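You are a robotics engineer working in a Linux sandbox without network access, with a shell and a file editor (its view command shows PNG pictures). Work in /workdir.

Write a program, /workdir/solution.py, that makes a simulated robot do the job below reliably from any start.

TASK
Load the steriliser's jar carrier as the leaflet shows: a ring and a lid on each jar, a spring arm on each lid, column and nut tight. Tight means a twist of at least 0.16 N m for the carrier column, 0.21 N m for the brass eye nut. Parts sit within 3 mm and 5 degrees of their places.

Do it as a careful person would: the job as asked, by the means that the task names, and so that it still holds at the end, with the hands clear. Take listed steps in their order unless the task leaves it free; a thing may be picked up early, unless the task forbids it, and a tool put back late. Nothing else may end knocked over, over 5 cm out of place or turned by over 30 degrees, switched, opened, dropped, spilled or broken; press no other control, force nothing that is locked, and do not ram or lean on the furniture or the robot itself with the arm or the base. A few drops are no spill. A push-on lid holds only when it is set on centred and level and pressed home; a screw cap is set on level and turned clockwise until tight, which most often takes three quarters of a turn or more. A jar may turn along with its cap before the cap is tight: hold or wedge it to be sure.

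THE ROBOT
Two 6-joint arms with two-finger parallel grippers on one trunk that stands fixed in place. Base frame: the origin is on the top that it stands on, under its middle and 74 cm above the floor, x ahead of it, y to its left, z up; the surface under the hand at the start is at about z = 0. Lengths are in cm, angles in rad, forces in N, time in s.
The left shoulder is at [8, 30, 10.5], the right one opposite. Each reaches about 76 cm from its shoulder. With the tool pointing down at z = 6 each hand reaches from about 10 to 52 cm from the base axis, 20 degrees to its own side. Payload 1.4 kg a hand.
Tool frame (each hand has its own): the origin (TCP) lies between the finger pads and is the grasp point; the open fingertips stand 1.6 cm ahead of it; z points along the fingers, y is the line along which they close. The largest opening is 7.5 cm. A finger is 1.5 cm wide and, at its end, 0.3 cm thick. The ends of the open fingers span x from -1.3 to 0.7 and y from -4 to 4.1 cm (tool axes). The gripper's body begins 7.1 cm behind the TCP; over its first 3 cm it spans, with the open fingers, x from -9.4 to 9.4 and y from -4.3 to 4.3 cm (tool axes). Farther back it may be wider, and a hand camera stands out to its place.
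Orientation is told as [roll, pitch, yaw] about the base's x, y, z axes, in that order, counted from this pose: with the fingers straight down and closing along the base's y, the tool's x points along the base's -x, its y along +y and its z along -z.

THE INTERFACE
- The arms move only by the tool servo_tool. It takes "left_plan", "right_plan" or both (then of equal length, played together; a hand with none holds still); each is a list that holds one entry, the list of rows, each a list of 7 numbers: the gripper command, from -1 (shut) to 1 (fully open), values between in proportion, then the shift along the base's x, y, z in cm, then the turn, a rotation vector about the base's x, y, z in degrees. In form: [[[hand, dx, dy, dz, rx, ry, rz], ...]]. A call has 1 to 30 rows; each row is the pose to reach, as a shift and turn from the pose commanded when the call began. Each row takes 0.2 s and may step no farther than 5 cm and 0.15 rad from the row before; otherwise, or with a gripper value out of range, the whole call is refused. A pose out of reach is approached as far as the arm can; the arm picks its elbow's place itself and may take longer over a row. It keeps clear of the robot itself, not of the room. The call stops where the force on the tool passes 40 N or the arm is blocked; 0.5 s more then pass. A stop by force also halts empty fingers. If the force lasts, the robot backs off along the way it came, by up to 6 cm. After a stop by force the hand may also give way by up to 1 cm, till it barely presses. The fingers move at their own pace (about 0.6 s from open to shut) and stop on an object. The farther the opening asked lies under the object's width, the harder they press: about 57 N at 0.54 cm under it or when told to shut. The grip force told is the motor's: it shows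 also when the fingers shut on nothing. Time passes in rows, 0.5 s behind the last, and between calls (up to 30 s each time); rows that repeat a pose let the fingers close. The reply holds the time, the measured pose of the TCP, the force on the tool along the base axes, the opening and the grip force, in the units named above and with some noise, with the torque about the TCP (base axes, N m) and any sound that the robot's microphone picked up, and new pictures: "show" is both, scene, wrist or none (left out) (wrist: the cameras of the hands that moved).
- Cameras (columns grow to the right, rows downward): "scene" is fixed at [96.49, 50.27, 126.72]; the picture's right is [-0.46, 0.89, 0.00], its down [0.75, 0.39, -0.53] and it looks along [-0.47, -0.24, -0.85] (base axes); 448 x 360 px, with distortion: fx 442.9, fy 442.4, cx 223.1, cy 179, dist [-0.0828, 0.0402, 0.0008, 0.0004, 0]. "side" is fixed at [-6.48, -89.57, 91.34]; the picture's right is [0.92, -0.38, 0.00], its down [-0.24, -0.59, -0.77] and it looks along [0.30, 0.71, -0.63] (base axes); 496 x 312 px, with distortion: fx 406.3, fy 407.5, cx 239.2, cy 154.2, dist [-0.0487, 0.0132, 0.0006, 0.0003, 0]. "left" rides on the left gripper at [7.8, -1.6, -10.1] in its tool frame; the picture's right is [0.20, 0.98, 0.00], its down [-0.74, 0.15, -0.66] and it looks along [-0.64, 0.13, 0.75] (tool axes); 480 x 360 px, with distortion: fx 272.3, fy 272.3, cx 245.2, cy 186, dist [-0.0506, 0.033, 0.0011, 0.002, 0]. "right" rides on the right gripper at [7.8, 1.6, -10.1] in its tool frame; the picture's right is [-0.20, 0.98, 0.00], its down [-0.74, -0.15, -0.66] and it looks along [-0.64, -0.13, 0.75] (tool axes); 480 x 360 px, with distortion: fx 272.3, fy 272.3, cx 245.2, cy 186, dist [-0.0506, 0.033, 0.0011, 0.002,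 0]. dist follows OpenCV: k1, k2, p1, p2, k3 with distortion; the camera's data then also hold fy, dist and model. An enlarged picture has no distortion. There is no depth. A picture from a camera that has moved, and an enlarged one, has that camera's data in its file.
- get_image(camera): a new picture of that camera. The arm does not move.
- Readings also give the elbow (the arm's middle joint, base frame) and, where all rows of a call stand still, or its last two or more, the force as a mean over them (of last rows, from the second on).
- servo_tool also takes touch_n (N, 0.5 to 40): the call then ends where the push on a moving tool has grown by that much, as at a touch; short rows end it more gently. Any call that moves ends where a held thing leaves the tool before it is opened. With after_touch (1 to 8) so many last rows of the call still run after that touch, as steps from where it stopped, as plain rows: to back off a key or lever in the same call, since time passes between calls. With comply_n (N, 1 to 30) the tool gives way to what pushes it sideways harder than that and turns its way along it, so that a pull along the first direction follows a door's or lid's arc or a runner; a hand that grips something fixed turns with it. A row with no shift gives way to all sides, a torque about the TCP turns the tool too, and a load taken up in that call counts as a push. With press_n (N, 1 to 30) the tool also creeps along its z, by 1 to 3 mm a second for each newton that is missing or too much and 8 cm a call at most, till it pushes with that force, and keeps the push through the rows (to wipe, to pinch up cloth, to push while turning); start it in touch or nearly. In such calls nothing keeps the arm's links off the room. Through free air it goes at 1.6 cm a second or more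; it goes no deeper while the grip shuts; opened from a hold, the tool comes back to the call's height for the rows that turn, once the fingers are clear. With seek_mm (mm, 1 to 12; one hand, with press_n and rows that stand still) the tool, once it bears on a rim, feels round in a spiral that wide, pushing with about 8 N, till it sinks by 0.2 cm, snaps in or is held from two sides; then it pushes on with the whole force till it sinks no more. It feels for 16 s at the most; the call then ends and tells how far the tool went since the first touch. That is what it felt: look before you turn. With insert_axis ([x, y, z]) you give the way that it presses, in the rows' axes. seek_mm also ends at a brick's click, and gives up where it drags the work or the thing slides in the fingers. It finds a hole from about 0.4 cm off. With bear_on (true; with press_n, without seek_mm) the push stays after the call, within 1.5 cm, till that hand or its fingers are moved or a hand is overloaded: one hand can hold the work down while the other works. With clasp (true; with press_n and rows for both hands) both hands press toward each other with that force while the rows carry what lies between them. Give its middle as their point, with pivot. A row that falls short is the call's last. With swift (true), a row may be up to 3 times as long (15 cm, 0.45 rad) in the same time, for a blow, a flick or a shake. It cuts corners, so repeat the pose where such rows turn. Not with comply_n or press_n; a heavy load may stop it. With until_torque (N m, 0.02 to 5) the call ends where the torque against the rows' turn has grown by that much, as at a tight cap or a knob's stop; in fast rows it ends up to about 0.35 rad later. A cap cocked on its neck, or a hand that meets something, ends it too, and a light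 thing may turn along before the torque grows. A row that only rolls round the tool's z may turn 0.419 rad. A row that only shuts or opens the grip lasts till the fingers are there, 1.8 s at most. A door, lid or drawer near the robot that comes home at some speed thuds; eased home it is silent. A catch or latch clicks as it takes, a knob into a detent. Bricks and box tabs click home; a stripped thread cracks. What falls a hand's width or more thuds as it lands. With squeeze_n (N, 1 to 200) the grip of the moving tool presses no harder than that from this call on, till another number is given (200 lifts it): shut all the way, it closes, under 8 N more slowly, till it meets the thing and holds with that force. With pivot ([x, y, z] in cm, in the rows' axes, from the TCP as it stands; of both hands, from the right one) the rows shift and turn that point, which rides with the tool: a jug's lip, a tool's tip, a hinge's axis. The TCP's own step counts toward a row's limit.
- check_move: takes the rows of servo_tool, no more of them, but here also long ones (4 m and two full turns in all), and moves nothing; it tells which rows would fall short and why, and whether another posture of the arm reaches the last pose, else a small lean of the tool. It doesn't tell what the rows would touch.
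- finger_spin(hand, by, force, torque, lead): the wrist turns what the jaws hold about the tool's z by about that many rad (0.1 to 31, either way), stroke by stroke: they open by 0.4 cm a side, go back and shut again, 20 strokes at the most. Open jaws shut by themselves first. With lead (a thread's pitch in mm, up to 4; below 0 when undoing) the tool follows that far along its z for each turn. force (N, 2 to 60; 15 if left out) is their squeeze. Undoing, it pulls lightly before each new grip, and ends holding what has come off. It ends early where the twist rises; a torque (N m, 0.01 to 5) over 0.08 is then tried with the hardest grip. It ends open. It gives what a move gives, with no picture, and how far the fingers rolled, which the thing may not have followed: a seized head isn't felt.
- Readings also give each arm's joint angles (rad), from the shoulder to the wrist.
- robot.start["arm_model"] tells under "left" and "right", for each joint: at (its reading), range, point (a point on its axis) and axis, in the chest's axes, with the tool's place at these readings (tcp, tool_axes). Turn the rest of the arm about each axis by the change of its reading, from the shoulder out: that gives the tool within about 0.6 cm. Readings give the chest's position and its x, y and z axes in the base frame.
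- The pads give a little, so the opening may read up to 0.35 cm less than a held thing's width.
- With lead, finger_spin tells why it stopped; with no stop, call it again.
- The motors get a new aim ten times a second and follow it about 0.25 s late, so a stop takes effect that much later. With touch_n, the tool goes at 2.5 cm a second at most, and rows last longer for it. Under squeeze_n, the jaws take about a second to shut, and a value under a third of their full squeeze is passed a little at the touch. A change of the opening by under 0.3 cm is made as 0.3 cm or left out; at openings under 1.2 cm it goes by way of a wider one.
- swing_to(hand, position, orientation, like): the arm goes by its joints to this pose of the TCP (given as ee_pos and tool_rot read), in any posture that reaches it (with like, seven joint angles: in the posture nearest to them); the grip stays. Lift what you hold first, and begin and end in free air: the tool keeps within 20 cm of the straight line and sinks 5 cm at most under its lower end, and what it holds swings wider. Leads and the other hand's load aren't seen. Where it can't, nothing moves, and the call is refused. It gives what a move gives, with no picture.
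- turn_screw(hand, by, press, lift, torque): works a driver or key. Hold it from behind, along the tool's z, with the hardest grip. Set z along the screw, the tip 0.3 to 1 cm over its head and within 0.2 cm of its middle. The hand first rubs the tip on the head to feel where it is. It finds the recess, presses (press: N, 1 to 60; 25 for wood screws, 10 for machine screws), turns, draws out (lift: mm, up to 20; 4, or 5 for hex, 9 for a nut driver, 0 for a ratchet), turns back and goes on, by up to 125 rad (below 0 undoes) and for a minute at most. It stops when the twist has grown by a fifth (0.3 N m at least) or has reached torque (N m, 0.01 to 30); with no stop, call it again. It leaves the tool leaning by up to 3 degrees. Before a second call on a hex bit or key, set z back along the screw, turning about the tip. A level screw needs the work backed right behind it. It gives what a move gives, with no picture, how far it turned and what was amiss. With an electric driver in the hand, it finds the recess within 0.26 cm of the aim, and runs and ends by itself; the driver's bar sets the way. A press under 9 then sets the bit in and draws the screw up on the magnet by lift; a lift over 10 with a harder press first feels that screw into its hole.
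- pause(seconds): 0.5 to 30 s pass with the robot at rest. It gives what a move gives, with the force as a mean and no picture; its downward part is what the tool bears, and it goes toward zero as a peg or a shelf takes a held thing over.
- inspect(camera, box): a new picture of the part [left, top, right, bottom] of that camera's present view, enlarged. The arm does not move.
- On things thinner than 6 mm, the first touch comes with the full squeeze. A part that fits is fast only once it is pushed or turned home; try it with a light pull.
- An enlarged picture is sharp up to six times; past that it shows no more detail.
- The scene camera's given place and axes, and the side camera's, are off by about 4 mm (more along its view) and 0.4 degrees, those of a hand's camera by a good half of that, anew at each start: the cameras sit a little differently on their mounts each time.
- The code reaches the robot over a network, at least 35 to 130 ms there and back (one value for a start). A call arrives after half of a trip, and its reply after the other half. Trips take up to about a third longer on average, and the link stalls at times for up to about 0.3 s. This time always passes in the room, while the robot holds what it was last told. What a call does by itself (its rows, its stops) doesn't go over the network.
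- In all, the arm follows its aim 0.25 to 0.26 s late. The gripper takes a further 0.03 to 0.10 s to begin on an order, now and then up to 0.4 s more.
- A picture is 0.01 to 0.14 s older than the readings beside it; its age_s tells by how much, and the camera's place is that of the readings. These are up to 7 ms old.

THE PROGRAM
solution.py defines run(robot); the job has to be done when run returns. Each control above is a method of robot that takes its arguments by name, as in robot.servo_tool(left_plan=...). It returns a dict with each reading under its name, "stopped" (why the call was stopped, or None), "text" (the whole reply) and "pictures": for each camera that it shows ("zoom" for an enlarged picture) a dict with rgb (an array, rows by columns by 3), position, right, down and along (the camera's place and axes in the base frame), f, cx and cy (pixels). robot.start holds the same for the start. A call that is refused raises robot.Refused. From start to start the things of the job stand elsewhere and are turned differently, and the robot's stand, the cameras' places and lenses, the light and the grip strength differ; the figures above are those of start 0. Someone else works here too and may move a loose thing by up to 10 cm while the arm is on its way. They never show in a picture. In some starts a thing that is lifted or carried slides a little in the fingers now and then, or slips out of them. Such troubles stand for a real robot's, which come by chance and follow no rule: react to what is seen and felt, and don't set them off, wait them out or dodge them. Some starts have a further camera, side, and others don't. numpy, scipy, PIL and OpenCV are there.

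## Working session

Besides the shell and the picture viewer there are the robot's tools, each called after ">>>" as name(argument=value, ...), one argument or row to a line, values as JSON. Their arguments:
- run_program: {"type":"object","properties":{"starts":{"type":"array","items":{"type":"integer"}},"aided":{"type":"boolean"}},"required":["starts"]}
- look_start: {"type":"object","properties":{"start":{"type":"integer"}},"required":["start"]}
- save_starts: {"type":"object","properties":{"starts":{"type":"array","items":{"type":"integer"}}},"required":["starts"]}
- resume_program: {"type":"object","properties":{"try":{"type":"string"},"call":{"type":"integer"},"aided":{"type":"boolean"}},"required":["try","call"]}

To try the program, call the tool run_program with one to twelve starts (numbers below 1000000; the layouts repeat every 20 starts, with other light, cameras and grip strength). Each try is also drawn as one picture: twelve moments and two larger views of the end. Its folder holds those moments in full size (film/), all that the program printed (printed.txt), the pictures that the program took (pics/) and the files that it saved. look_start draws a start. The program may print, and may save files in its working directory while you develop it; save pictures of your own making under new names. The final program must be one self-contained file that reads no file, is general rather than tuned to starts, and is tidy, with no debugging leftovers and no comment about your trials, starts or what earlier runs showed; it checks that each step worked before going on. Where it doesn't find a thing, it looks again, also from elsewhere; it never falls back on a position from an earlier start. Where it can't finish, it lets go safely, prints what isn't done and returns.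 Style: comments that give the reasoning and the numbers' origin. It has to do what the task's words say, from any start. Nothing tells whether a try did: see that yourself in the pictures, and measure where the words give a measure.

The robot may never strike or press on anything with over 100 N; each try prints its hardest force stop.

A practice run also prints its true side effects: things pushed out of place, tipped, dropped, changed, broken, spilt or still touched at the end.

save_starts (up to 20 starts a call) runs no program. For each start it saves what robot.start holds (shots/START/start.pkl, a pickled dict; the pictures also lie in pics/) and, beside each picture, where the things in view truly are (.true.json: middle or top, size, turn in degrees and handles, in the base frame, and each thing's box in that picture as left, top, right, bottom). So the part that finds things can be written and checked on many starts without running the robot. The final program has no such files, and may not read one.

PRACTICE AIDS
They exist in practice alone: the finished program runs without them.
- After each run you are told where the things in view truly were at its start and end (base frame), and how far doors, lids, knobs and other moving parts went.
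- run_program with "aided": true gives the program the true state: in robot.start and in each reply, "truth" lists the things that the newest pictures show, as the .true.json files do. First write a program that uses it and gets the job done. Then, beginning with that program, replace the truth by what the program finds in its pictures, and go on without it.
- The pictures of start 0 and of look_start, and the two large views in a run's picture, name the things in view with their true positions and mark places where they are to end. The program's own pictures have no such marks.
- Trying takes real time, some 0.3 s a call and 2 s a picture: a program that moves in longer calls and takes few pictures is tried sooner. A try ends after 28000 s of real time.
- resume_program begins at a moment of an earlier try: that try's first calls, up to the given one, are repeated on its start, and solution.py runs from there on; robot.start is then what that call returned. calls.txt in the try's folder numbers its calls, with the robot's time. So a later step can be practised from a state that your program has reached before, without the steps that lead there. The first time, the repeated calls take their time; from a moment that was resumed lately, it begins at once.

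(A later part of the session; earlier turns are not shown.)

>>> run_program(
  starts=[5],
  aided=true,
)

```text
start 5: the program crashed; ended at 101 s after 48 calls; force stops 0; side effects: none; picture: runs/011_start5/film.png
truly, at the start (base frame, cm): round carrier base middle [27.5, 29.6, 1.0], turned -89.0 degrees; small cherry jar middle [1.1, 64.2, 3.5], turned -106.0 degrees; rubber jar ring middle [21.7, 12.7, 1.8], turned -91.0 degrees; glass jar lid middle [28.7, 1.3, 1.5], turned -180.0 degrees; small cherry jar middle [12.6, 62.6, 3.5], turned 12.0 degrees; rubber jar ring middle [21.5, 3.2, 1.8], turned -91.0 degrees; glass jar lid middle [34.2, -10.4, 1.5], turned 144.0 degrees; small cherry jar middle [30.8, 70.5, 4.3], turned -90.0 degrees; rubber jar ring middle [21.4, -6.3, 1.8], turned -91.0 degrees; glass jar lid middle [39.7, 12.4, 1.5], turned -91.0 degrees; small cherry jar middle [39.8, 70.5, 4.3], turned -90.0 degrees; rubber jar ring middle [30.7, 12.5, 1.8], turned -91.0 degrees; glass jar lid middle [45.3, -3.9, 1.2], turned 73.0 degrees; four-armed lid spring middle [33.6, 46.5, 1.5], turned 75.0 degrees; carrier column middle [12.8, 49.5, 1.4], turned 91.0 degrees; brass eye nut middle [38.2, -3.6, 2.2], turned 24.0 degrees
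truly, at the end (base frame, cm): round carrier base middle [27.5, 29.6, 1.0], turned -89.0 degrees; small cherry jar middle [1.1, 64.2, 3.5], turned -106.0 degrees; rubber jar ring middle [21.7, 12.7, 1.8], turned -91.0 degrees; glass jar lid middle [28.7, 1.3, 1.5], turned -180.0 degrees; small cherry jar middle [12.6, 62.6, 3.5], turned 12.0 degrees; rubber jar ring middle [21.5, 3.2, 1.8], turned -91.0 degrees; glass jar lid middle [34.2, -10.4, 1.5], turned 144.0 degrees; small cherry jar middle [30.8, 70.5, 4.3], turned -90.0 degrees; rubber jar ring middle [21.4, -6.3, 1.8], turned -91.0 degrees; glass jar lid middle [39.7, 12.4, 1.5], turned -91.0 degrees; small cherry jar middle [39.8, 70.5, 4.3], turned -90.0 degrees; rubber jar ring middle [30.7, 12.5, 1.8], turned -91.0 degrees; glass jar lid middle [45.3, -3.9, 1.2], turned 73.0 degrees; four-armed lid spring middle [33.6, 46.5, 1.5], turned 75.0 degrees; carrier column middle [12.8, 49.5, 1.4], turned 91.0 degrees; brass eye nut middle [38.2, -3.6, 2.2], turned 24.0 degrees
left arm calibrated on 12 views, misfit 0.33 mm
right arm calibrated on 7 views, misfit 0.39 mm
   [call 46 text: left hand out of reach, approached as far as the arm can: row 21 (row 21: the arm would meet the other arm; short by 1.7 cm and 0.07 rad) left joints allow a turn about the tool's z of: [0.0, -2.094]]
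   [call 47 text: left hand out of reach, approached as far as the arm can: row 2 (row 2: the arm would meet the other arm; short by 1.9 cm and 0.087 rad) left joints allow a turn about the tool's z of: [0.0, -2.094]]
   [call 48 text: left hand out of reach, approached as far as the arm can: row 2 (row 2: the arm would meet the other arm; short by 2.3 cm and 0.07 rad) left joints allow a turn about the tool's z of: [0.0, -2.094]]
Traceback (most recent call last):
  File "solution.py", line 999, in run
    job.go(L,L.leaning(np.array([27,12,13.]),10*DEG));
    ~~~~~~^^^^^^^^^^^^^^^^^^^^^^^^^^^^^^^^^^^^^^^^^^^
  File "solution.py", line 840, in go
    self.room.travel(arm, q)
    ~~~~~~~~~~~~~~~~^^^^^^^^
  File "solution.py", line 824, in travel
    raise Failed(f"the {arm.side} arm was held up on its way")
<run_path>.Failed: the left arm was held up on its way
```

```bash
cd /workdir; ls; wc -l src/*.py dev/*.py
```

```text
dev
pics
runs
shots
solution.py
src
start0
v
  147 src/a_geo.py
  245 src/b_arm.py
   96 src/c_plate.py
   36 src/d_calibrate.py
  127 src/e_parts.py
   83 src/f_fit.py
   90 src/g_room.py
   82 src/h_job.py
   17 dev/a10.py
   28 dev/a11.py
   15 dev/a2.py
   29 dev/a3.py
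   16 dev/a4.py
   11 dev/a5.py
   15 dev/a6.py
   57 dev/a7.py
    6 dev/a8.py
   18 dev/a9.py
   15 dev/cam.py
   35 dev/dims.py
   27 dev/dims2.py
   46 dev/dots.py
   31 dev/e1.py
   30 dev/e2.py
   27 dev/e3.py
   23 dev/e4.py
   31 dev/e5.py
    3 dev/e6.py
   11 dev/e7.py
   59 dev/hook.py
   30 dev/kin.py
   17 dev/lay.py
   41 dev/ld.py
   28 dev/m1.py
   14 dev/mont.py
   22 dev/recal.py
   54 dev/xlib.py
 1662 total
```

```bash
cd /workdir; cat src/a_geo.py src/b_arm.py
```

```text
import itertools

import cv2
import numpy as np
from scipy.optimize import least_squares
from scipy.spatial import cKDTree
from scipy.spatial.transform import Rotation

X, Y, Z = np.eye(3)
DEG = np.pi / 180
DOWN = np.diag([-1.0, 1.0, -1.0])  # the tool's axes at roll = pitch = yaw = 0


class Failed(Exception):
    """A step could not be done; the text says which."""


# ---------------------------------------------------------------- geometry

def norm(v):
    return np.linalg.norm(v, axis=-1)


def unit(v):
    return v / np.maximum(norm(v), 1e-12)[..., None]


def cross(a, b):
    return a[..., [1, 2, 0]] * b[..., [2, 0, 1]] - a[..., [2, 0, 1]] * b[..., [1, 2, 0]]


def flat(v):
    return v * [1, 1, 0]


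def heading(angle):
    return np.array([np.cos(angle), np.sin(angle), 0.0])


def bearing(v):
    return np.arctan2(v[1], v[0])


def wrap(angle, period=2 * np.pi):
    return (angle + period / 2) % period - period / 2


def between(a, b):
    return np.arctan2(norm(cross(a, b)), a @ b)


def rot(vector):
    return cv2.Rodrigues(np.asarray(vector, float))[0]


def rotvec(matrix):
    return cv2.Rodrigues(np.ascontiguousarray(matrix[:3, :3]))[0].ravel()


def swing(a, b):
    """The shortest rotation that takes direction a to direction b."""
    return rot(unit(cross(a, b)) * between(a, b))


def frame(position=(0, 0, 0), rotation=np.eye(3)):
    pose = np.eye(4)
    pose[:3, :3], pose[:3, 3] = rotation, position
    return pose


def inverse(pose):
    return frame(-pose[:3, :3].T @ pose[:3, 3], pose[:3, :3].T)


def place(pose, points):
    return np.asarray(points, float) @ pose[:3, :3].T + pose[:3, 3]


def shifted(pose, shift):
    return frame(pose[:3, 3] + shift, pose[:3, :3])


def turned(pose, rotation, pivot):
    return frame(pivot - rotation @ pivot, rotation) @ pose


def nudged(pose, step):
    """The pose after a small shift and turn (6 numbers) in its own axes."""
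    return pose @ frame(step[:3], rot(step[3:6]))


def blend(a, b, share):
    turn = rot(rotvec(b[:3, :3] @ a[:3, :3].T) * share)
    return frame(a[:3, 3] + (b[:3, 3] - a[:3, 3]) * share, turn @ a[:3, :3])


def circle(radius, height, count=48):
    angle = (np.arange(count) + 0.5) * 2 * np.pi / count
    return np.c_[radius * np.cos(angle), radius * np.sin(angle), np.full(count, height)]


class View:
    """A picture, freed of lens distortion, with the pose of its camera."""

    def __init__(self, picture):
        self.focal = np.array([picture["f"], picture.get("fy", picture["f"])])
        self.centre = np.array([picture["cx"], picture["cy"]])
        self.rgb = np.ascontiguousarray(picture["rgb"])
        if "dist" in picture:
            lens = np.diag([*self.focal, 1.0])
            lens[:2, 2] = self.centre
            maps = cv2.initUndistortRectifyMap(lens, np.asarray(picture["dist"], float), None, lens,
                                               self.rgb.shape[1::-1], cv2.CV_32FC1)
            self.rgb = cv2.remap(self.rgb, *maps, cv2.INTER_CUBIC, borderMode=cv2.BORDER_REPLICATE)
        axes = np.c_[picture["right"], picture["down"], picture["along"]]
        self.pose = frame(picture["position"], Rotation.from_matrix(axes).as_matrix())
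        self.size = np.array(self.rgb.shape[1::-1])
        self.free = np.ones(self.rgb.shape[:2], np.uint8)  # 0 where the hand hides the room
        self.slopes = {}

    def pixels(self, points, pose=None):
        local = place(inverse(self.pose if pose is None else pose), points)
        return local[..., :2] / np.maximum(local[..., 2:], 0.1) * self.focal + self.centre

    def rays(self, pixels, pose=None):
        local = (np.asarray(pixels, float) - self.centre) / self.focal
        local = np.concatenate([local, np.ones_like(local[..., :1])], -1)
        return local @ (self.pose if pose is None else pose)[:3, :3].T

    def at_height(self, pixels, height, pose=None):
        rays, eye = self.rays(pixels, pose), (self.pose if pose is None else pose)[:3, 3]
        return eye + rays * ((height - eye[2]) / np.minimum(rays[..., 2:], -1e-3))

    def sample(self, image, pixels, mode=cv2.INTER_LINEAR):
        grid = np.asarray(pixels, np.float32)
        values = cv2.remap(image, grid.reshape(-1, grid.shape[-2], 2), None, mode)
        return values.reshape(grid.shape[:-1] + image.shape[2:])

    def sees(self, pixels):
        return self.sample(self.free, pixels, cv2.INTER_NEAREST) > 0

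    def from_above(self, middle, half, step):
        """The level square round a point as seen from above: colours, what of it shows, points."""
        side = np.arange(-half, half + step / 2, step)
        points = np.stack(np.broadcast_arrays(middle[0] + side[None], middle[1] + side[:, None], middle[2]), -1)
        pixels = self.pixels(points)
        return self.sample(self.rgb, pixels), self.sees(pixels), points


# ---------------------------------------------------------------- the arms

OPENING = 7.5
JOINTS = [0, 1, 3, 4, 5, 6]  # the third of the seven readings belongs to no joint
# How far (rad) a joint stays behind its aim through friction, measured by stepping each one.
FRICTION = np.array([12, 19, 16, 20, 21, 15]) / 1000
# What the readings don't know of: the joints' zeros, how far the middle four sag for each cm of
# the hand's lever, a tilt of the foot, a shift of the wrist and one of the foot. The usual values
# and their spread come from calibrating on many pictures of the plate.
USUAL_ERRORS = np.r_[0, 0.01, [0] * 4, 0, 5e-5, 7e-4, 8e-4, 0, -0.01, [0] * 6]
ERROR_SPREAD = np.r_[0.02, 0.015, 0.02, [0.04] * 3, 5e-5, 1.5e-4, 3e-4, 3e-4, 0.012, 0.012, [0.08] * 3, 0.7, 0.7, 0.25]
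# Corners of one finger in the left tool's axes, y counted from its inner face, triangulated
# from the hand camera's pictures of the shut and the open gripper.
FINGER = np.array([[0.7, -0.05, 1.6], [0.7, 0.4, 1.6], [-1.0, -0.05, 1.6], [-1.0, 0.4, 1.6],
                   [0.7, 0.6, -1.0], [0.7, 2.5, -5.2], [0.7, 2.5, -7.5], [0.7, 0.1, -7.5],
                   [-3.0, 0.1, -7.5], [-3.0, 2.5, -7.5]])


class Arm:
    """One arm: its kinematics, corrected by calibration, and moves that allow for joint friction."""

    def __init__(self, robot, side):
        self.robot, self.side = robot, side
        model, chest = robot.start["arm_model"][side], np.array(robot.start["chest position"])
        self.zero = np.array(model["at"])[JOINTS]
        self.limits = np.array(model["range"])[JOINTS].T
        self.points = np.array(model["point"])[JOINTS] + chest
        self.axes = unit(np.array(model["axis"])[JOINTS])
        self.tool = frame(model["tcp"] + chest, Rotation.from_matrix(np.transpose(model["tool_axes"])).as_matrix())
        self.foot = flat(self.points[0])
        self.errors = USUAL_ERRORS
        self.mount = np.eye(4)  # where the camera truly sits, seen from where it is said to sit
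        self.grip = 1.0
        self.held, self.hold = None, None  # the part in the fingers, and its pose in the tool's axes
        self.q = self.zero
        self.read(robot.start)
        self.slack = FRICTION.copy()
        self.spread = np.tile(np.diag([0.0, 0.003 ** 2]), (6, 1, 1))
        self.forget_aim()

    # -- kinematics

    def chain(self, q):
        """The tool's pose as the motors read it, with a point and the direction of each joint's axis."""
        rotation, origin, points, axes = np.eye(3), np.zeros(3), np.empty((6, 3)), np.empty((6, 3))
        for i in range(6):
            points[i], axes[i] = rotation @ self.points[i] + origin, rotation @ self.axes[i]
            rotation = rotation @ rot(self.axes[i] * (q[i] - self.zero[i]))
            origin = points[i] - rotation @ self.points[i]
        return frame(origin, rotation) @ self.tool, points, axes

    def true_chain(self, q, errors=None):
        errors = self.errors if errors is None else errors
        pose, points, axes = self.chain(q + errors[:6])
        sweeps = cross(axes, pose[:3, 3] - points)
        sag = np.r_[0, errors[6:10], 0] * cross(axes, points - place(pose, -10 * Z))[:, 2]
        tilt = np.r_[errors[10:12], 0]
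        wrist = np.c_[axes[4], cross(axes[5], axes[4]), axes[5]]
        shift = sag @ sweeps + cross(tilt, pose[:3, 3] - self.foot) + wrist @ errors[12:15] + errors[15:]
        return frame(pose[:3, 3] + shift, rot(sag @ axes + tilt) @ pose[:3, :3]), points, axes

    @property
    def pose(self):
        return self.true_chain(self.q)[0]

    @property
    def tip(self):
        return self.pose[:3, 3]

    def solve(self, goal, seed=None, chain=None, margin=0.035):
        """Joint angles for a pose, kept a friction band off the joints' ends; None if out of reach."""
        chain, q = chain or self.true_chain, self.q if seed is None else seed
        last = np.inf
        for step in range(40):
            pose, points, axes = chain(q)
            miss = np.r_[goal[:3, 3] - pose[:3, 3], 20 * rotvec(goal[:3, :3] @ pose[:3, :3].T)]
            if norm(miss) < 0.003 and (step or np.all(np.abs(q - self.limits.mean(0))
                                                      < np.ptp(self.limits, axis=0) / 2 - margin)):
                return q
            if step > 5 and norm(miss) > 0.98 * last:
                break
            last = norm(miss)
            jacobian = np.r_[cross(axes, pose[:3, 3] - points).T, 20 * axes.T]
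            change = np.linalg.solve(jacobian.T @ jacobian + 0.05 * np.eye(6), jacobian.T @ miss)
            q = np.clip(q + change / max(1, np.abs(change).max() / 0.6),
                        self.limits[0] + margin, self.limits[1] - margin)
        return None

    def posture(self, goal):
        """Joint angles for a pose, in the family of the arm's usual posture (elbow up, wrist unflipped)."""
        seed = np.array([0.0, 0.2, 1.6, 1.1, np.pi / 2, 0.0])
        wrist = goal[:3, 3] - 16.7 * goal[:3, 2]  # the last two axes cross 16.7 cm behind the TCP
        seed[0] = bearing(wrist - self.foot) * self.axes[0][2]
        pose, _, axes = self.chain(seed)
        back = swing(goal[:3, 2], pose[:3, 2]) @ goal[:3, :3]
        seed[5] = np.clip(rotvec(back @ pose[:3, :3].T) @ axes[5], -2, 2)
        return self.solve(goal, seed)

    def leaning(self, position, lean=0.0, roll=0.0):
        """The tool at a position, leaning away from the shoulder and rolled about its own axis."""
        outward = rot(Z * bearing(position - self.foot))
        return frame(position, outward @ rot(-Y * lean) @ rot(Z * roll) @ DOWN)

    # -- readings

    def read(self, reply):
        reading = lambda name: np.array(reply[f"{self.side}_{name}"])
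        self.told = frame(reading("ee_pos"), Rotation.from_euler("xyz", reading("tool_rot")).as_matrix() @ DOWN)
        angles = reading("joint angles")[JOINTS]
        exact = self.solve(self.told, angles, self.chain, -0.1)  # the pose is told more finely than the angles
        self.q = angles if exact is None else exact
        self.width, self.force = float(reading("width")), reading("wrist_force")
        self.torque = reading("ft_torque")
        self.reply = reply
        return reply

    def forget_aim(self):
        """After a call that steers by itself, the aim is only known to lie near the joints."""
        self.aim = self.q.copy()
        self.spread[:, 0, :], self.spread[:, :, 0] = 0, 0
        self.spread[:, 0, 0] = FRICTION ** 2

    def learn_friction(self, before, last_aim, way):
        """Kalman update of the middle and the half width of each joint's friction band."""
        drift = 0.001 + 0.01 * min(np.abs(self.q - before).max(), 0.4)
        for j in range(6):
            self.spread[j] += np.diag([drift ** 2, (0.4 * drift) ** 2])
            miss = last_aim[j] - self.slack[j] * way[j] - self.q[j]
            moved = (self.q[j] - before[j]) * way[j] > 0.002
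            if abs(way[j]) == 1 and (moved or miss * way[j] > 0):
                row = np.array([1.0, way[j]])
                gain = self.spread[j] @ row / (row @ self.spread[j] @ row + 0.002 ** 2)
                self.aim[j] -= gain[0] * miss
                self.slack[j] = np.clip(self.slack[j] + gain[1] * miss, 0.5 * FRICTION[j], 1.8 * FRICTION[j])
                self.spread[j] -= np.outer(gain, row @ self.spread[j])

    # -- moves

    def send(self, aims, **options):
        """Command these joint aims, one a row, with rows put between where a step would be too long."""
        poses, last = [], self.aim
        for aim in aims:
            aim = np.clip(aim, self.limits[0] + 0.004, self.limits[1] - 0.004)
            a, b = self.chain(last)[0], self.chain(aim)[0]
            count = int(max(norm(b[:3, 3] - a[:3, 3]) / 4.5, norm(rotvec(b @ inverse(a))) / 0.135)) + 1
            poses += [last + (aim - last) * (i + 1) / count for i in range(count)]
            last = aim
        for batch in np.array_split(np.array(poses), (len(poses) + 29) // 30):
            start = self.chain(self.aim)[0]
            rows = [[self.grip, *(pose[:3, 3] - start[:3, 3]), *rotvec(pose @ inverse(start)) / DEG]
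                    for pose in (self.chain(aim)[0] for aim in batch)]
            self.read(self.robot.servo_tool(**{self.side + "_plan": [np.array(rows).tolist()]}, **options))
            self.aim = batch[-1].copy()
            if self.reply["stopped"]:
                self.forget_aim()
                return False
        return True

    def follow(self, path, free=True, **options):
        """Move through these joint angles, each aim leading its joint by the friction band.

        The last row puts the aim back in the middle of the band, where the joint stays at rest.
        With free=False the tool may be held up by something, so the end says nothing about friction."""
        before, last, way, aims = self.q, self.q, np.zeros(6), []
        for q in path:
            way = np.clip(way + (q - last) / 0.0007, -1, 1)
            aims.append(q + self.slack * way)
            last = q
        if not self.send(aims + [aims[-1]] * 2 + [last], **options):
            return False
        if np.abs(self.q - last).max() > 0.06:  # the robot ended the call early
            self.forget_aim()
            return False
        if free:
            self.learn_friction(before, aims[-1], way)
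        return True

    def straight(self, goals, step=1.5, start=None, seed=None):
        """Joint angles along straight lines through the poses; None if a part is out of reach."""
        path, last = [self.q if seed is None else seed], self.pose if start is None else start
        for goal in goals:
            length = max(norm(goal[:3, 3] - last[:3, 3]), 20 * norm(rotvec(goal @ inverse(last))))
            count = int(length / step) + 1
            for i in range(count):
                q = self.solve(blend(last, goal, (i + 1) / count), path[-1], margin=0.012)
                if q is None:
                    return None
                path.append(q)
            last = goal
        return path[1:]

    def line(self, *goals, step=1.5, free=True, **options):
        path = self.straight(goals, step)
        if path is None:
            raise Failed(f"the {self.side} arm cannot reach along its way")
        return self.follow(path, free, **options)

    def settle(self, goal, within=0.07, tries=4):
        """Make small moves until the tool is this near the pose (a degree counts as 0.06 cm)."""
        for _ in range(tries):
            pose = self.pose
            if max(norm(goal[:3, 3] - pose[:3, 3]), 3.5 * norm(rotvec(goal @ inverse(pose)))) < within:
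                break
            self.line(goal, step=0.4)

    def open_to(self, width, rows=1, **options):
        self.grip = float(np.clip(2 * width / OPENING - 1, -1, 1))
        self.send([self.aim] * rows, **options)

    # -- the hand's camera

    def look(self, points=None):
        """The hand camera's view, at its calibrated pose; enlarged round the points, if any are given."""
        if points is None:
            picture = self.robot.get_image(camera=self.side)["pictures"][self.side]
        else:
            whole = View(self.robot.start["pictures"][self.side])
            pixels = whole.pixels(points, self.camera)
            low, high = pixels.min(0), pixels.max(0)
            size = whole.size * np.clip(np.max((high - low) / whole.size), 1 / 6, 1)
            corner = np.clip((low + high - size) / 2, 0, whole.size - size)
            box = [int(round(v)) for v in (*corner, *(corner + size))]
            picture = self.robot.inspect(camera=self.side, box=box)["pictures"]["zoom"]
        view = View(picture)
        view.q, view.on_tool = self.q, inverse(self.told) @ view.pose
        view.pose = self.pose @ view.on_tool @ self.mount
        view.tool = self.pose
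        self.hide_hand(view)
        return view

    @property
    def camera(self):
        start = self.robot.start
        told = frame(start[self.side + "_ee_pos"],
                     Rotation.from_euler("xyz", start[self.side + "_tool_rot"]).as_matrix() @ DOWN)
        return self.pose @ inverse(told) @ View(start["pictures"][self.side]).pose @ self.mount

    def hide_hand(self, view):
        body = np.array(list(itertools.product((0.7, -3), (-7, 7), (-6.5, -8.5))))
        fingers = [(FINGER + [0, self.width / 2, 0]) * [1, side, 1] for side in (1, -1)]
        for corners in (body, *fingers):
            outline = cv2.convexHull(view.pixels(place(view.tool, corners)).round().astype(np.int32))
            cv2.fillConvexPoly(view.free, outline, 0)
```

```bash
cd /workdir; cat src/c_plate.py src/d_calibrate.py src/e_parts.py src/f_fit.py
```

```text
# ---------------------------------------------------------------- the carrier's plate

PLATE_TOP = 0.8
# The plate's holes, measured in pictures from above: a square grid, 2 to 9 cm from the middle.
PITCH = 1.2
HOLES = np.array([(i * PITCH, j * PITCH, PLATE_TOP) for i in range(-8, 9) for j in range(-8, 9)
                  if 2.0 < np.hypot(i, j) * PITCH < 9.0])


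def find_holes(view, middle, half):
    """Pixels of dark round spots, 0.5 cm wide and lighter all round, at the plate's height."""
    step, reach = 0.06, 7
    colours, shown, points = view.from_above([*middle[:2], PLATE_TOP], half, step)
    level = np.log(colours.astype(np.float32).mean(2) + 8)
    smooth = cv2.GaussianBlur(level, (0, 0), 2)
    depth = cv2.morphologyEx(smooth, cv2.MORPH_BLACKHAT, cv2.getStructuringElement(cv2.MORPH_ELLIPSE, (13, 13)))
    shown = cv2.erode(shown.astype(np.uint8), np.ones((2 * reach + 1,) * 2), borderValue=0) > 0
    down, across = np.mgrid[-reach:reach + 1, -reach:reach + 1]
    disc = np.hypot(down, across) <= reach + 0.5
    rim = disc & (np.hypot(down, across) > reach - 0.9)
    found = []
    for y, x in zip(*np.nonzero((depth == cv2.dilate(depth, np.ones((11, 11)))) & (depth > 0.1) & shown)):
        patch = level[y - reach:y + reach + 1, x - reach:x + reach + 1]
        low, around, high = np.percentile(patch[rim], [5, 50, 95])
        dip = around - smooth[y, x]
        if dip > 0.1 and low > around - 0.35 * dip and high < around + 0.5 * dip:
            weight = np.clip((around - patch) / dip - 0.3, 0, 0.5) * disc
            found.append(points[y, x] + step * np.array([(weight * across).sum(), (weight * down).sum(), 0])
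                         / weight.sum())
    return view.pixels(np.reshape(found, (-1, 3)))


def grow_grid(spots):
    """The largest set of the points that forms a square grid of the holes' pitch, with grid indices."""
    tree = cKDTree(spots)
    pairs = tree.query_pairs(1.25 * PITCH, output_type="ndarray")
    links = spots[pairs[:, 1]] - spots[pairs[:, 0]]
    good = norm(links) > 0.75 * PITCH
    if good.sum() < 8:
        return None
    angle = np.angle(np.exp(4j * np.arctan2(links[good, 1], links[good, 0])).sum()) / 4
    basis = PITCH * rot(Z * angle)[:2, :2]
    best = None
    for seed in np.argsort(-np.bincount(pairs[good].ravel(), minlength=len(spots)))[:12:3]:
        cells = (spots - spots[seed]) @ np.linalg.inv(basis).T
        for radius in (1.6, 2.5, 4, 6, 9, 13, 16):
            used = (norm(cells - cells.round()) < 0.22) & (norm(cells) < radius)
            if used.sum() < 4 or np.linalg.matrix_rank(cells[used].round()) < 2:
                break
            if used.sum() < 14:
                warp = np.linalg.lstsq(np.c_[spots[used], np.ones(used.sum())], cells[used].round(), rcond=None)[0]
                cells = np.c_[spots, np.ones(len(spots))] @ warp
            else:
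                warp = cv2.findHomography(spots[used], cells[used].round())[0]
                if warp is None:
                    break
                cells = cv2.perspectiveTransform(spots[None], warp)[0]
        else:
            if best is None or used.sum() > len(best[0]):
                best = np.nonzero(used)[0], cells[used].round()
    return best


def fit_camera(view, points, pixels, guess, sureness):
    """The camera's pose among known points, held to a guess by its sureness (cm, rad)."""
    scale = np.repeat(sureness, 3)
    noise = 0.15 * np.sqrt(view.focal[0] / 272)
    misfit = lambda step: np.r_[(view.pixels(points, nudged(guess, step)) - pixels).ravel() / noise, step / scale]
    fit = least_squares(misfit, np.zeros(6), loss="soft_l1", f_scale=1.5, x_scale=[1, 1, 1, 0.05, 0.05, 0.05])
    return nudged(guess, fit.x), np.median(np.abs(fit.fun[:-6]))


def find_plate(view, middle, half):
    """The plate's pose in a view that shows most of it, good for any error of the camera's pose."""
    pixels = find_holes(view, middle, half)
    grid = grow_grid(view.at_height(pixels, PLATE_TOP)[:, :2]) if len(pixels) > 30 else None
    if grid is None or len(grid[0]) < 30:
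        return None
    pixels, cells = pixels[grid[0]], grid[1]
    # Only one place of the middle leaves every hole inside the pattern.
    middles = np.array(list(itertools.product(range(-6, 7), repeat=2))) + cells.mean(0).round()
    radii = norm(cells[None] - middles[:, None]) * PITCH
    inside = (radii > 2.0) & (radii < 9.0)
    second, first = np.argsort(inside.sum(1))[-2:]
    if inside[first].mean() < 0.95 or inside[first].sum() - inside[second].sum() < 2:
        return None
    pixels, points = pixels[inside[first]], (cells - middles[first])[inside[first]] * PITCH
    seen = view.at_height(pixels, PLATE_TOP)[:, :2]
    a, b = (points - points.mean(0)) @ [1, 1j], (seen - seen.mean(0)) @ [1, 1j]
    rotation = rot(Z * np.angle(np.vdot(a, b)))
    plate = frame(np.r_[seen.mean(0), 0] - rotation @ np.r_[points.mean(0), 0], rotation)
    points = np.c_[points, np.full(len(points), PLATE_TOP)]
    camera, misfit = fit_camera(view, points, pixels, inverse(plate) @ view.pose, (5, 0.3))
    return view.pose @ inverse(camera) if misfit < 1.5 else None


def calibrate(arm, views, plate=None):
    """Fit the arm's errors and its camera's mount to views of the plate; gives its pose and the misfit (cm).

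    Each view carries the camera's pose among the plate's holes, which owes nothing to the readings.
    A given plate pose is kept, which puts both arms into one frame."""
    # The camera's mount is off by 2 mm and a quarter of a degree, says the data sheet.
    expected = np.r_[ERROR_SPREAD, [0.15] * 3, [0.004] * 3, [5, 5, 0.3] if plate is None else [1e-3, 1e-3, 1e-5]]
    if plate is None:
        plate = frame(flat(views[0].plate[:3, 3]), rot(Z * bearing(views[0].plate[:3, 0])))
    measured = [inverse(same_way(view.plate, plate)) @ view.pose for view in views]

    def unpack(scaled):
        values = scaled * expected
        return (USUAL_ERRORS + values[:-9], nudged(np.eye(4), values[-9:-3]),
                nudged(plate, [*values[-3:-1], 0, 0, 0, values[-1]]))

    def misfit(scaled):
        errors, mount, where = unpack(scaled)
        rows = []
        for view, camera in zip(views, measured):
            tool = arm.true_chain(view.q, errors)[0]
            seen = where @ camera @ inverse(view.on_tool @ mount)
            rows += [(tool[:3, 3] - seen[:3, 3]) / 0.05, rotvec(tool @ inverse(seen)) / (0.12 * DEG)]
        return np.r_[np.ravel(rows), scaled]

    fit = least_squares(misfit, np.zeros(len(expected)), max_nfev=15)
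    arm.errors, arm.mount, where = unpack(fit.x)
    return where, 0.05 * np.sqrt(np.mean(fit.fun[:-len(expected)] ** 2))


def same_way(pose, like):
    """The pose of a thing with four equal sides, counted from the side that is nearest to another pose's."""
    quarters = round(wrap(bearing(like[:3, 0]) - bearing(pose[:3, 0])) / (np.pi / 2))
    return pose @ frame(rotation=rot(Z * quarters * np.pi / 2))


# ---------------------------------------------------------------- the parts

def edges(points, tangents, first, second, crease):
    """Samples of a shape's edges: point, tangent, the normals of the two faces, and whether it
    shows anywhere (a crease) or only on the outline."""
    columns = np.broadcast_arrays(*(np.asarray(a, float) for a in (points, tangents, first, second)))
    table = np.concatenate(columns, -1).reshape(-1, 12)
    return np.c_[table, np.full(len(table), crease)]


def rim(radius, height, first, second, crease=False, count=48):
    """A round edge between two faces, whose normals are given as (outward, upward)."""
    out = circle(1, 0, count)
    return edges(out * radius + Z * height, cross(Z, out),
                 out * first[0] + Z * first[1], out * second[0] + Z * second[1], crease)


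def wall(radius, low, high, rows, sides=48, crease=False):
    """The upright edges of a prism; with many sides, the outline of a cylinder."""
    out = circle(1, 0, sides)
    heights = np.linspace(low, high, 2 * rows + 1)[1::2, None, None]
    half = rot(Z * np.pi / sides)
    return edges(out * radius + Z * heights, Z, out @ half, out @ half.T, crease)


def bar(start, end, first, second, count, crease=False):
    start, end = np.array(start, float), np.array(end, float)
    return edges(np.linspace(start, end, 2 * count + 1)[1::2], unit(end - start), first, second, crease)


def moved(table, pose):
    vectors = table[:, :12].reshape(-1, 4, 3) @ pose[:3, :3].T
    vectors[:, 0] += pose[:3, 3]
    return np.c_[vectors.reshape(-1, 12), table[:, 12]]


def repeated(table, times):
    return np.concatenate([moved(table, frame(rotation=rot(Z * 2 * np.pi * i / times))) for i in range(times)])


OUT, IN, UP, UNDER = (1, 0), (-1, 0), (0, 1), (0, -1)


class Part:
    """A thing on the table. Its pose has the origin in the middle of its foot and z along its axis.

    The outer sizes are the data sheet's; the others were measured in enlarged pictures."""
    radius = height = 0.0
    tint = (0, 0, 0)  # the mix of log red, green and blue that is higher inside the outline than round it
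    outline = details = np.empty((0, 13))

    def __init__(self, pose):
        self.pose = pose

    @property
    def middle(self):
        return place(self.pose, Z * self.height / 2)

    @property
    def axis(self):
        return self.pose[:3, 2]

    @property
    def hull(self):
        return np.r_[circle(self.radius, 0, 12), circle(self.radius, self.height, 12)]

    def distance(self, points):
        local = place(inverse(self.pose), points)
        beyond = np.stack([norm(local[..., :2]) - self.radius,
                           np.abs(local[..., 2] - self.height / 2) - self.height / 2], -1)
        return norm(np.maximum(beyond, 0)) + np.minimum(beyond.max(-1), 0)


class Plate(Part):
    name, radius, height = "carrier base", 10.0, 2.0


class Jar(Part):
    name, radius, height, tint = "jar", 2.7, 7.0, (1, -1, 0)
    shoulder, neck = 6.1, 2.0
    outline = np.r_[rim(2.33, 0.5, OUT, UNDER), wall(2.33, 0.5, 4.8, 10), rim(2.33, 4.8, OUT, UP)]  # the filling
    details = np.r_[rim(2.7, 0.15, OUT, UNDER), wall(2.7, 0, shoulder, 14), rim(2.7, shoulder, OUT, UP),
                    rim(neck, 7.0, OUT, UP), wall(neck, shoulder, 7.0, 3)]


class Ring(Part):
    name, radius, height, tint = "ring", 2.8, 0.3, (1.0, 0, -0.7)
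    outline = np.r_[rim(2.8, 0, OUT, UNDER), rim(2.8, 0.3, OUT, UP), rim(2.1, 0, IN, UNDER), rim(2.1, 0.3, IN, UP)]


class Lid(Part):
    name, radius, height, tint = "lid", 2.7, 1.3, (-1.5, 3, -1.5)
    outline = np.r_[rim(2.7, 0, OUT, UNDER), rim(2.7, 1.04, OUT, UP)]
    details = np.r_[rim(2.13, 0.8, OUT, UP, True), rim(2.3, 0, OUT, UNDER), rim(1.31, 1.22, OUT, UP, True, 24)]


class Spring(Part):
    name, radius, height, tint = "spring", 7.45, 1.4, (0, -0.4, -0.6)
    hub = 1.4
    outline = repeated(np.r_[bar((1.9, 0.56, 0.28), (5.4, 0.56, 0.28), Y, Z, 8),
                             bar((1.9, -0.56, 0.28), (5.4, -0.56, 0.28), -Y, Z, 8),
                             bar((1.9, 0.56, 0), (5.4, 0.56, 0), Y, -Z, 8),
                             bar((1.9, -0.56, 0), (5.4, -0.56, 0), -Y, -Z, 8),
                             moved(np.r_[rim(1.07, 0.28, OUT, UP, count=18), rim(1.07, 0, OUT, UNDER, count=18)],
                                   frame(6.4 * X))], 4)
    details = np.r_[rim(hub, 1.4, OUT, UP, True, 32), rim(0.44, 1.4, IN, UP, True, 16)]


class Column(Part):
    name, radius, height = "column", 1.45, 10.6
    body = 6.6
    details = np.r_[wall(1.443, 0, body, 14, 6, True),
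                    repeated(bar((1.25, -0.72, 0), (1.25, 0.72, 0), X, -Z, 5, True), 6),
                    repeated(bar((1.25, -0.72, body), (1.25, 0.72, body), X, Z, 5, True), 6),
                    wall(0.3, body + 0.8, 10.5, 10), rim(0.3, 10.6, OUT, UP, count=12)]


class Nut(Part):
    name, radius, height, tint = "eye nut", 1.45, 4.4, (0, 1, -1)
    eye = 3.18
    outline = np.r_[rim(0.98, 0, OUT, UNDER, count=24), rim(1.4, 0.47, OUT, UNDER, count=32), wall(1.4, 0.47, 1.68, 5),
                    rim(1.4, 1.68, OUT, (0.6, 0.8), count=32),
                    moved(np.concatenate([rim(1.02 + 0.2 * np.cos(a), 0.2 * np.sin(a), heading(a - np.pi / 16),
                                              heading(a + np.pi / 16), count=32) for a in np.arange(16) * np.pi / 8]),
                          frame(eye * Z, rot(X * np.pi / 2)))]


# ---------------------------------------------------------------- fitting a part's edges to pictures

def showing(table, pose, view):
    """The samples of a shape that show in a view, their pixels, and the outward normals there."""
    table = moved(table, pose)
    sight = view.pose[:3, 3] - table[:, :3]
    first, second = np.sum(table[:, 6:9] * sight, 1) > 0, np.sum(table[:, 9:12] * sight, 1) > 0
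    index = np.nonzero((first != second) | (first & second & (table[:, 12] > 0)))[0]
    table, sight = table[index], sight[index]
    pixels = view.pixels(table[:, :3])
    across = cross(table[:, 3:6], sight)
    across *= np.where(np.sum(across * (table[:, 6:9] + table[:, 9:12]), 1) < 0, -1, 1)[:, None]
    normals = unit((across @ view.pose[:3, :3])[:, :2])
    free = view.sees(pixels) if len(index) else []
    return index[free], table[free, :3], pixels[free], normals[free]


def contrast(view, pixels, normals, blur, tint, tinted):
    """How well the picture has an edge across these places, from 0 to 1; 0.5 for a step of 12 %.

    The tinted ones must have more of the tint inside; for the others any change of colour counts."""
    if blur not in view.slopes:
        level = cv2.GaussianBlur(np.log(view.rgb.astype(np.float32) + 20), (0, 0), blur)
        view.slopes[blur] = [cv2.Sobel(level, cv2.CV_32F, *way, scale=blur / 3.2) for way in ((1, 0), (0, 1))]
    right, down = (view.sample(slope, pixels) for slope in view.slopes[blur])
    across = right * normals[..., :1] + down * normals[..., 1:]
    along = down * normals[..., :1] - right * normals[..., 1:]
    # Shadows and gloss change the brightness but hardly the hue, which therefore counts double.
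    change = lambda slope: norm(2 * slope - 1.4 * slope.mean(-1, keepdims=True))
    step = np.where(tinted, -across @ tint - 0.7 * np.abs(along @ tint), change(across) - 0.7 * change(along))
    step = np.maximum(step, 0) * view.sees(pixels)
    return step / (step + 0.12)


def fit_edges(kind, pose, views, doubt, reaches=(0.6, 0.4, 0.25, 0.15, 0.1, 0.06), anchor=None):
    """Pull a part's pose onto the edges in the views; gives the pose and how well they agree (0 to 1).

    doubt tells how far (cm, rad; the part's own axes, about its middle) it may be from the anchor pose."""
    middle = frame(Z * kind.height / 2)
    anchor = pose if anchor is None else anchor
    for reach in reaches:
        rows, misses, weights, agreement = [], [], [], []
        centred = pose @ middle
        # Details lie close to each other and would be mistaken from afar.
        table = kind.outline if reach > 0.2 and len(kind.outline) else np.r_[kind.outline, kind.details]
        for view in views:
            index, points, pixels, normals = showing(table, pose, view)
            if len(points) < 8:
                continue
            scale = view.focal[0] / norm(centred[:3, 3] - view.pose[:3, 3])  # pixels per cm
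            span = max(reach * scale, 2.5)
            offsets = np.linspace(-span, span, 21)
            places = pixels[:, None] + offsets[:, None] * normals[:, None]
            strength = contrast(view, places, normals[:, None], 1.2 if span < 12 else 2.0,
                                kind.tint, index[:, None] < len(kind.outline))
            peak = np.zeros_like(strength, bool)
            peak[:, 1:-1] = (strength[:, 1:-1] >= strength[:, :-2]) & (strength[:, 1:-1] > strength[:, 2:])
            rated = strength * peak * np.exp(-(offsets / span) ** 2)
            at = np.clip(rated.argmax(1), 1, 19)
            before, top, after = (strength[np.arange(len(at)), at + i] for i in (-1, 0, 1))
            found = offsets[at] + np.clip((after - before) / np.maximum(4 * top - 2 * before - 2 * after, 1e-6),
                                          -0.5, 0.5) * span / 10
            base = view.pixels(points)
            steps = [centred @ nudged(np.eye(4), step) @ inverse(centred) for step in 1e-4 * np.eye(6)]
            rows.append(np.stack([np.sum((view.pixels(place(step, points)) - base) * normals, 1)
                                  for step in steps], 1) / 1e-4 / scale)
            misses.append(found / scale)
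            weights.append((top * (rated.max(1) > 0)) ** 2)
            agreement.append(strength[:, 10])
        if not rows:
            return pose, 0.0
        rows, misses, weights = np.concatenate(rows), np.concatenate(misses), np.concatenate(weights)
        back = inverse(centred) @ anchor @ middle
        back, firmness = np.r_[back[:3, 3], rotvec(back)], 1 / np.square(doubt)
        step, noise = np.zeros(6), 0.02 + 0.4 * reach
        for tolerance in (reach, 0.6 * reach, 0.35 * reach, 0.25 * reach):
            trust = weights / (1 + ((misses - rows @ step) / tolerance) ** 2) ** 2 / noise ** 2
            step = np.linalg.solve((rows.T * trust) @ rows + np.diag(firmness),
                                   (rows.T * trust) @ misses + firmness * back)
        pose = nudged(centred, step) @ inverse(middle)
    return pose, float(np.mean(np.concatenate(agreement)))
```

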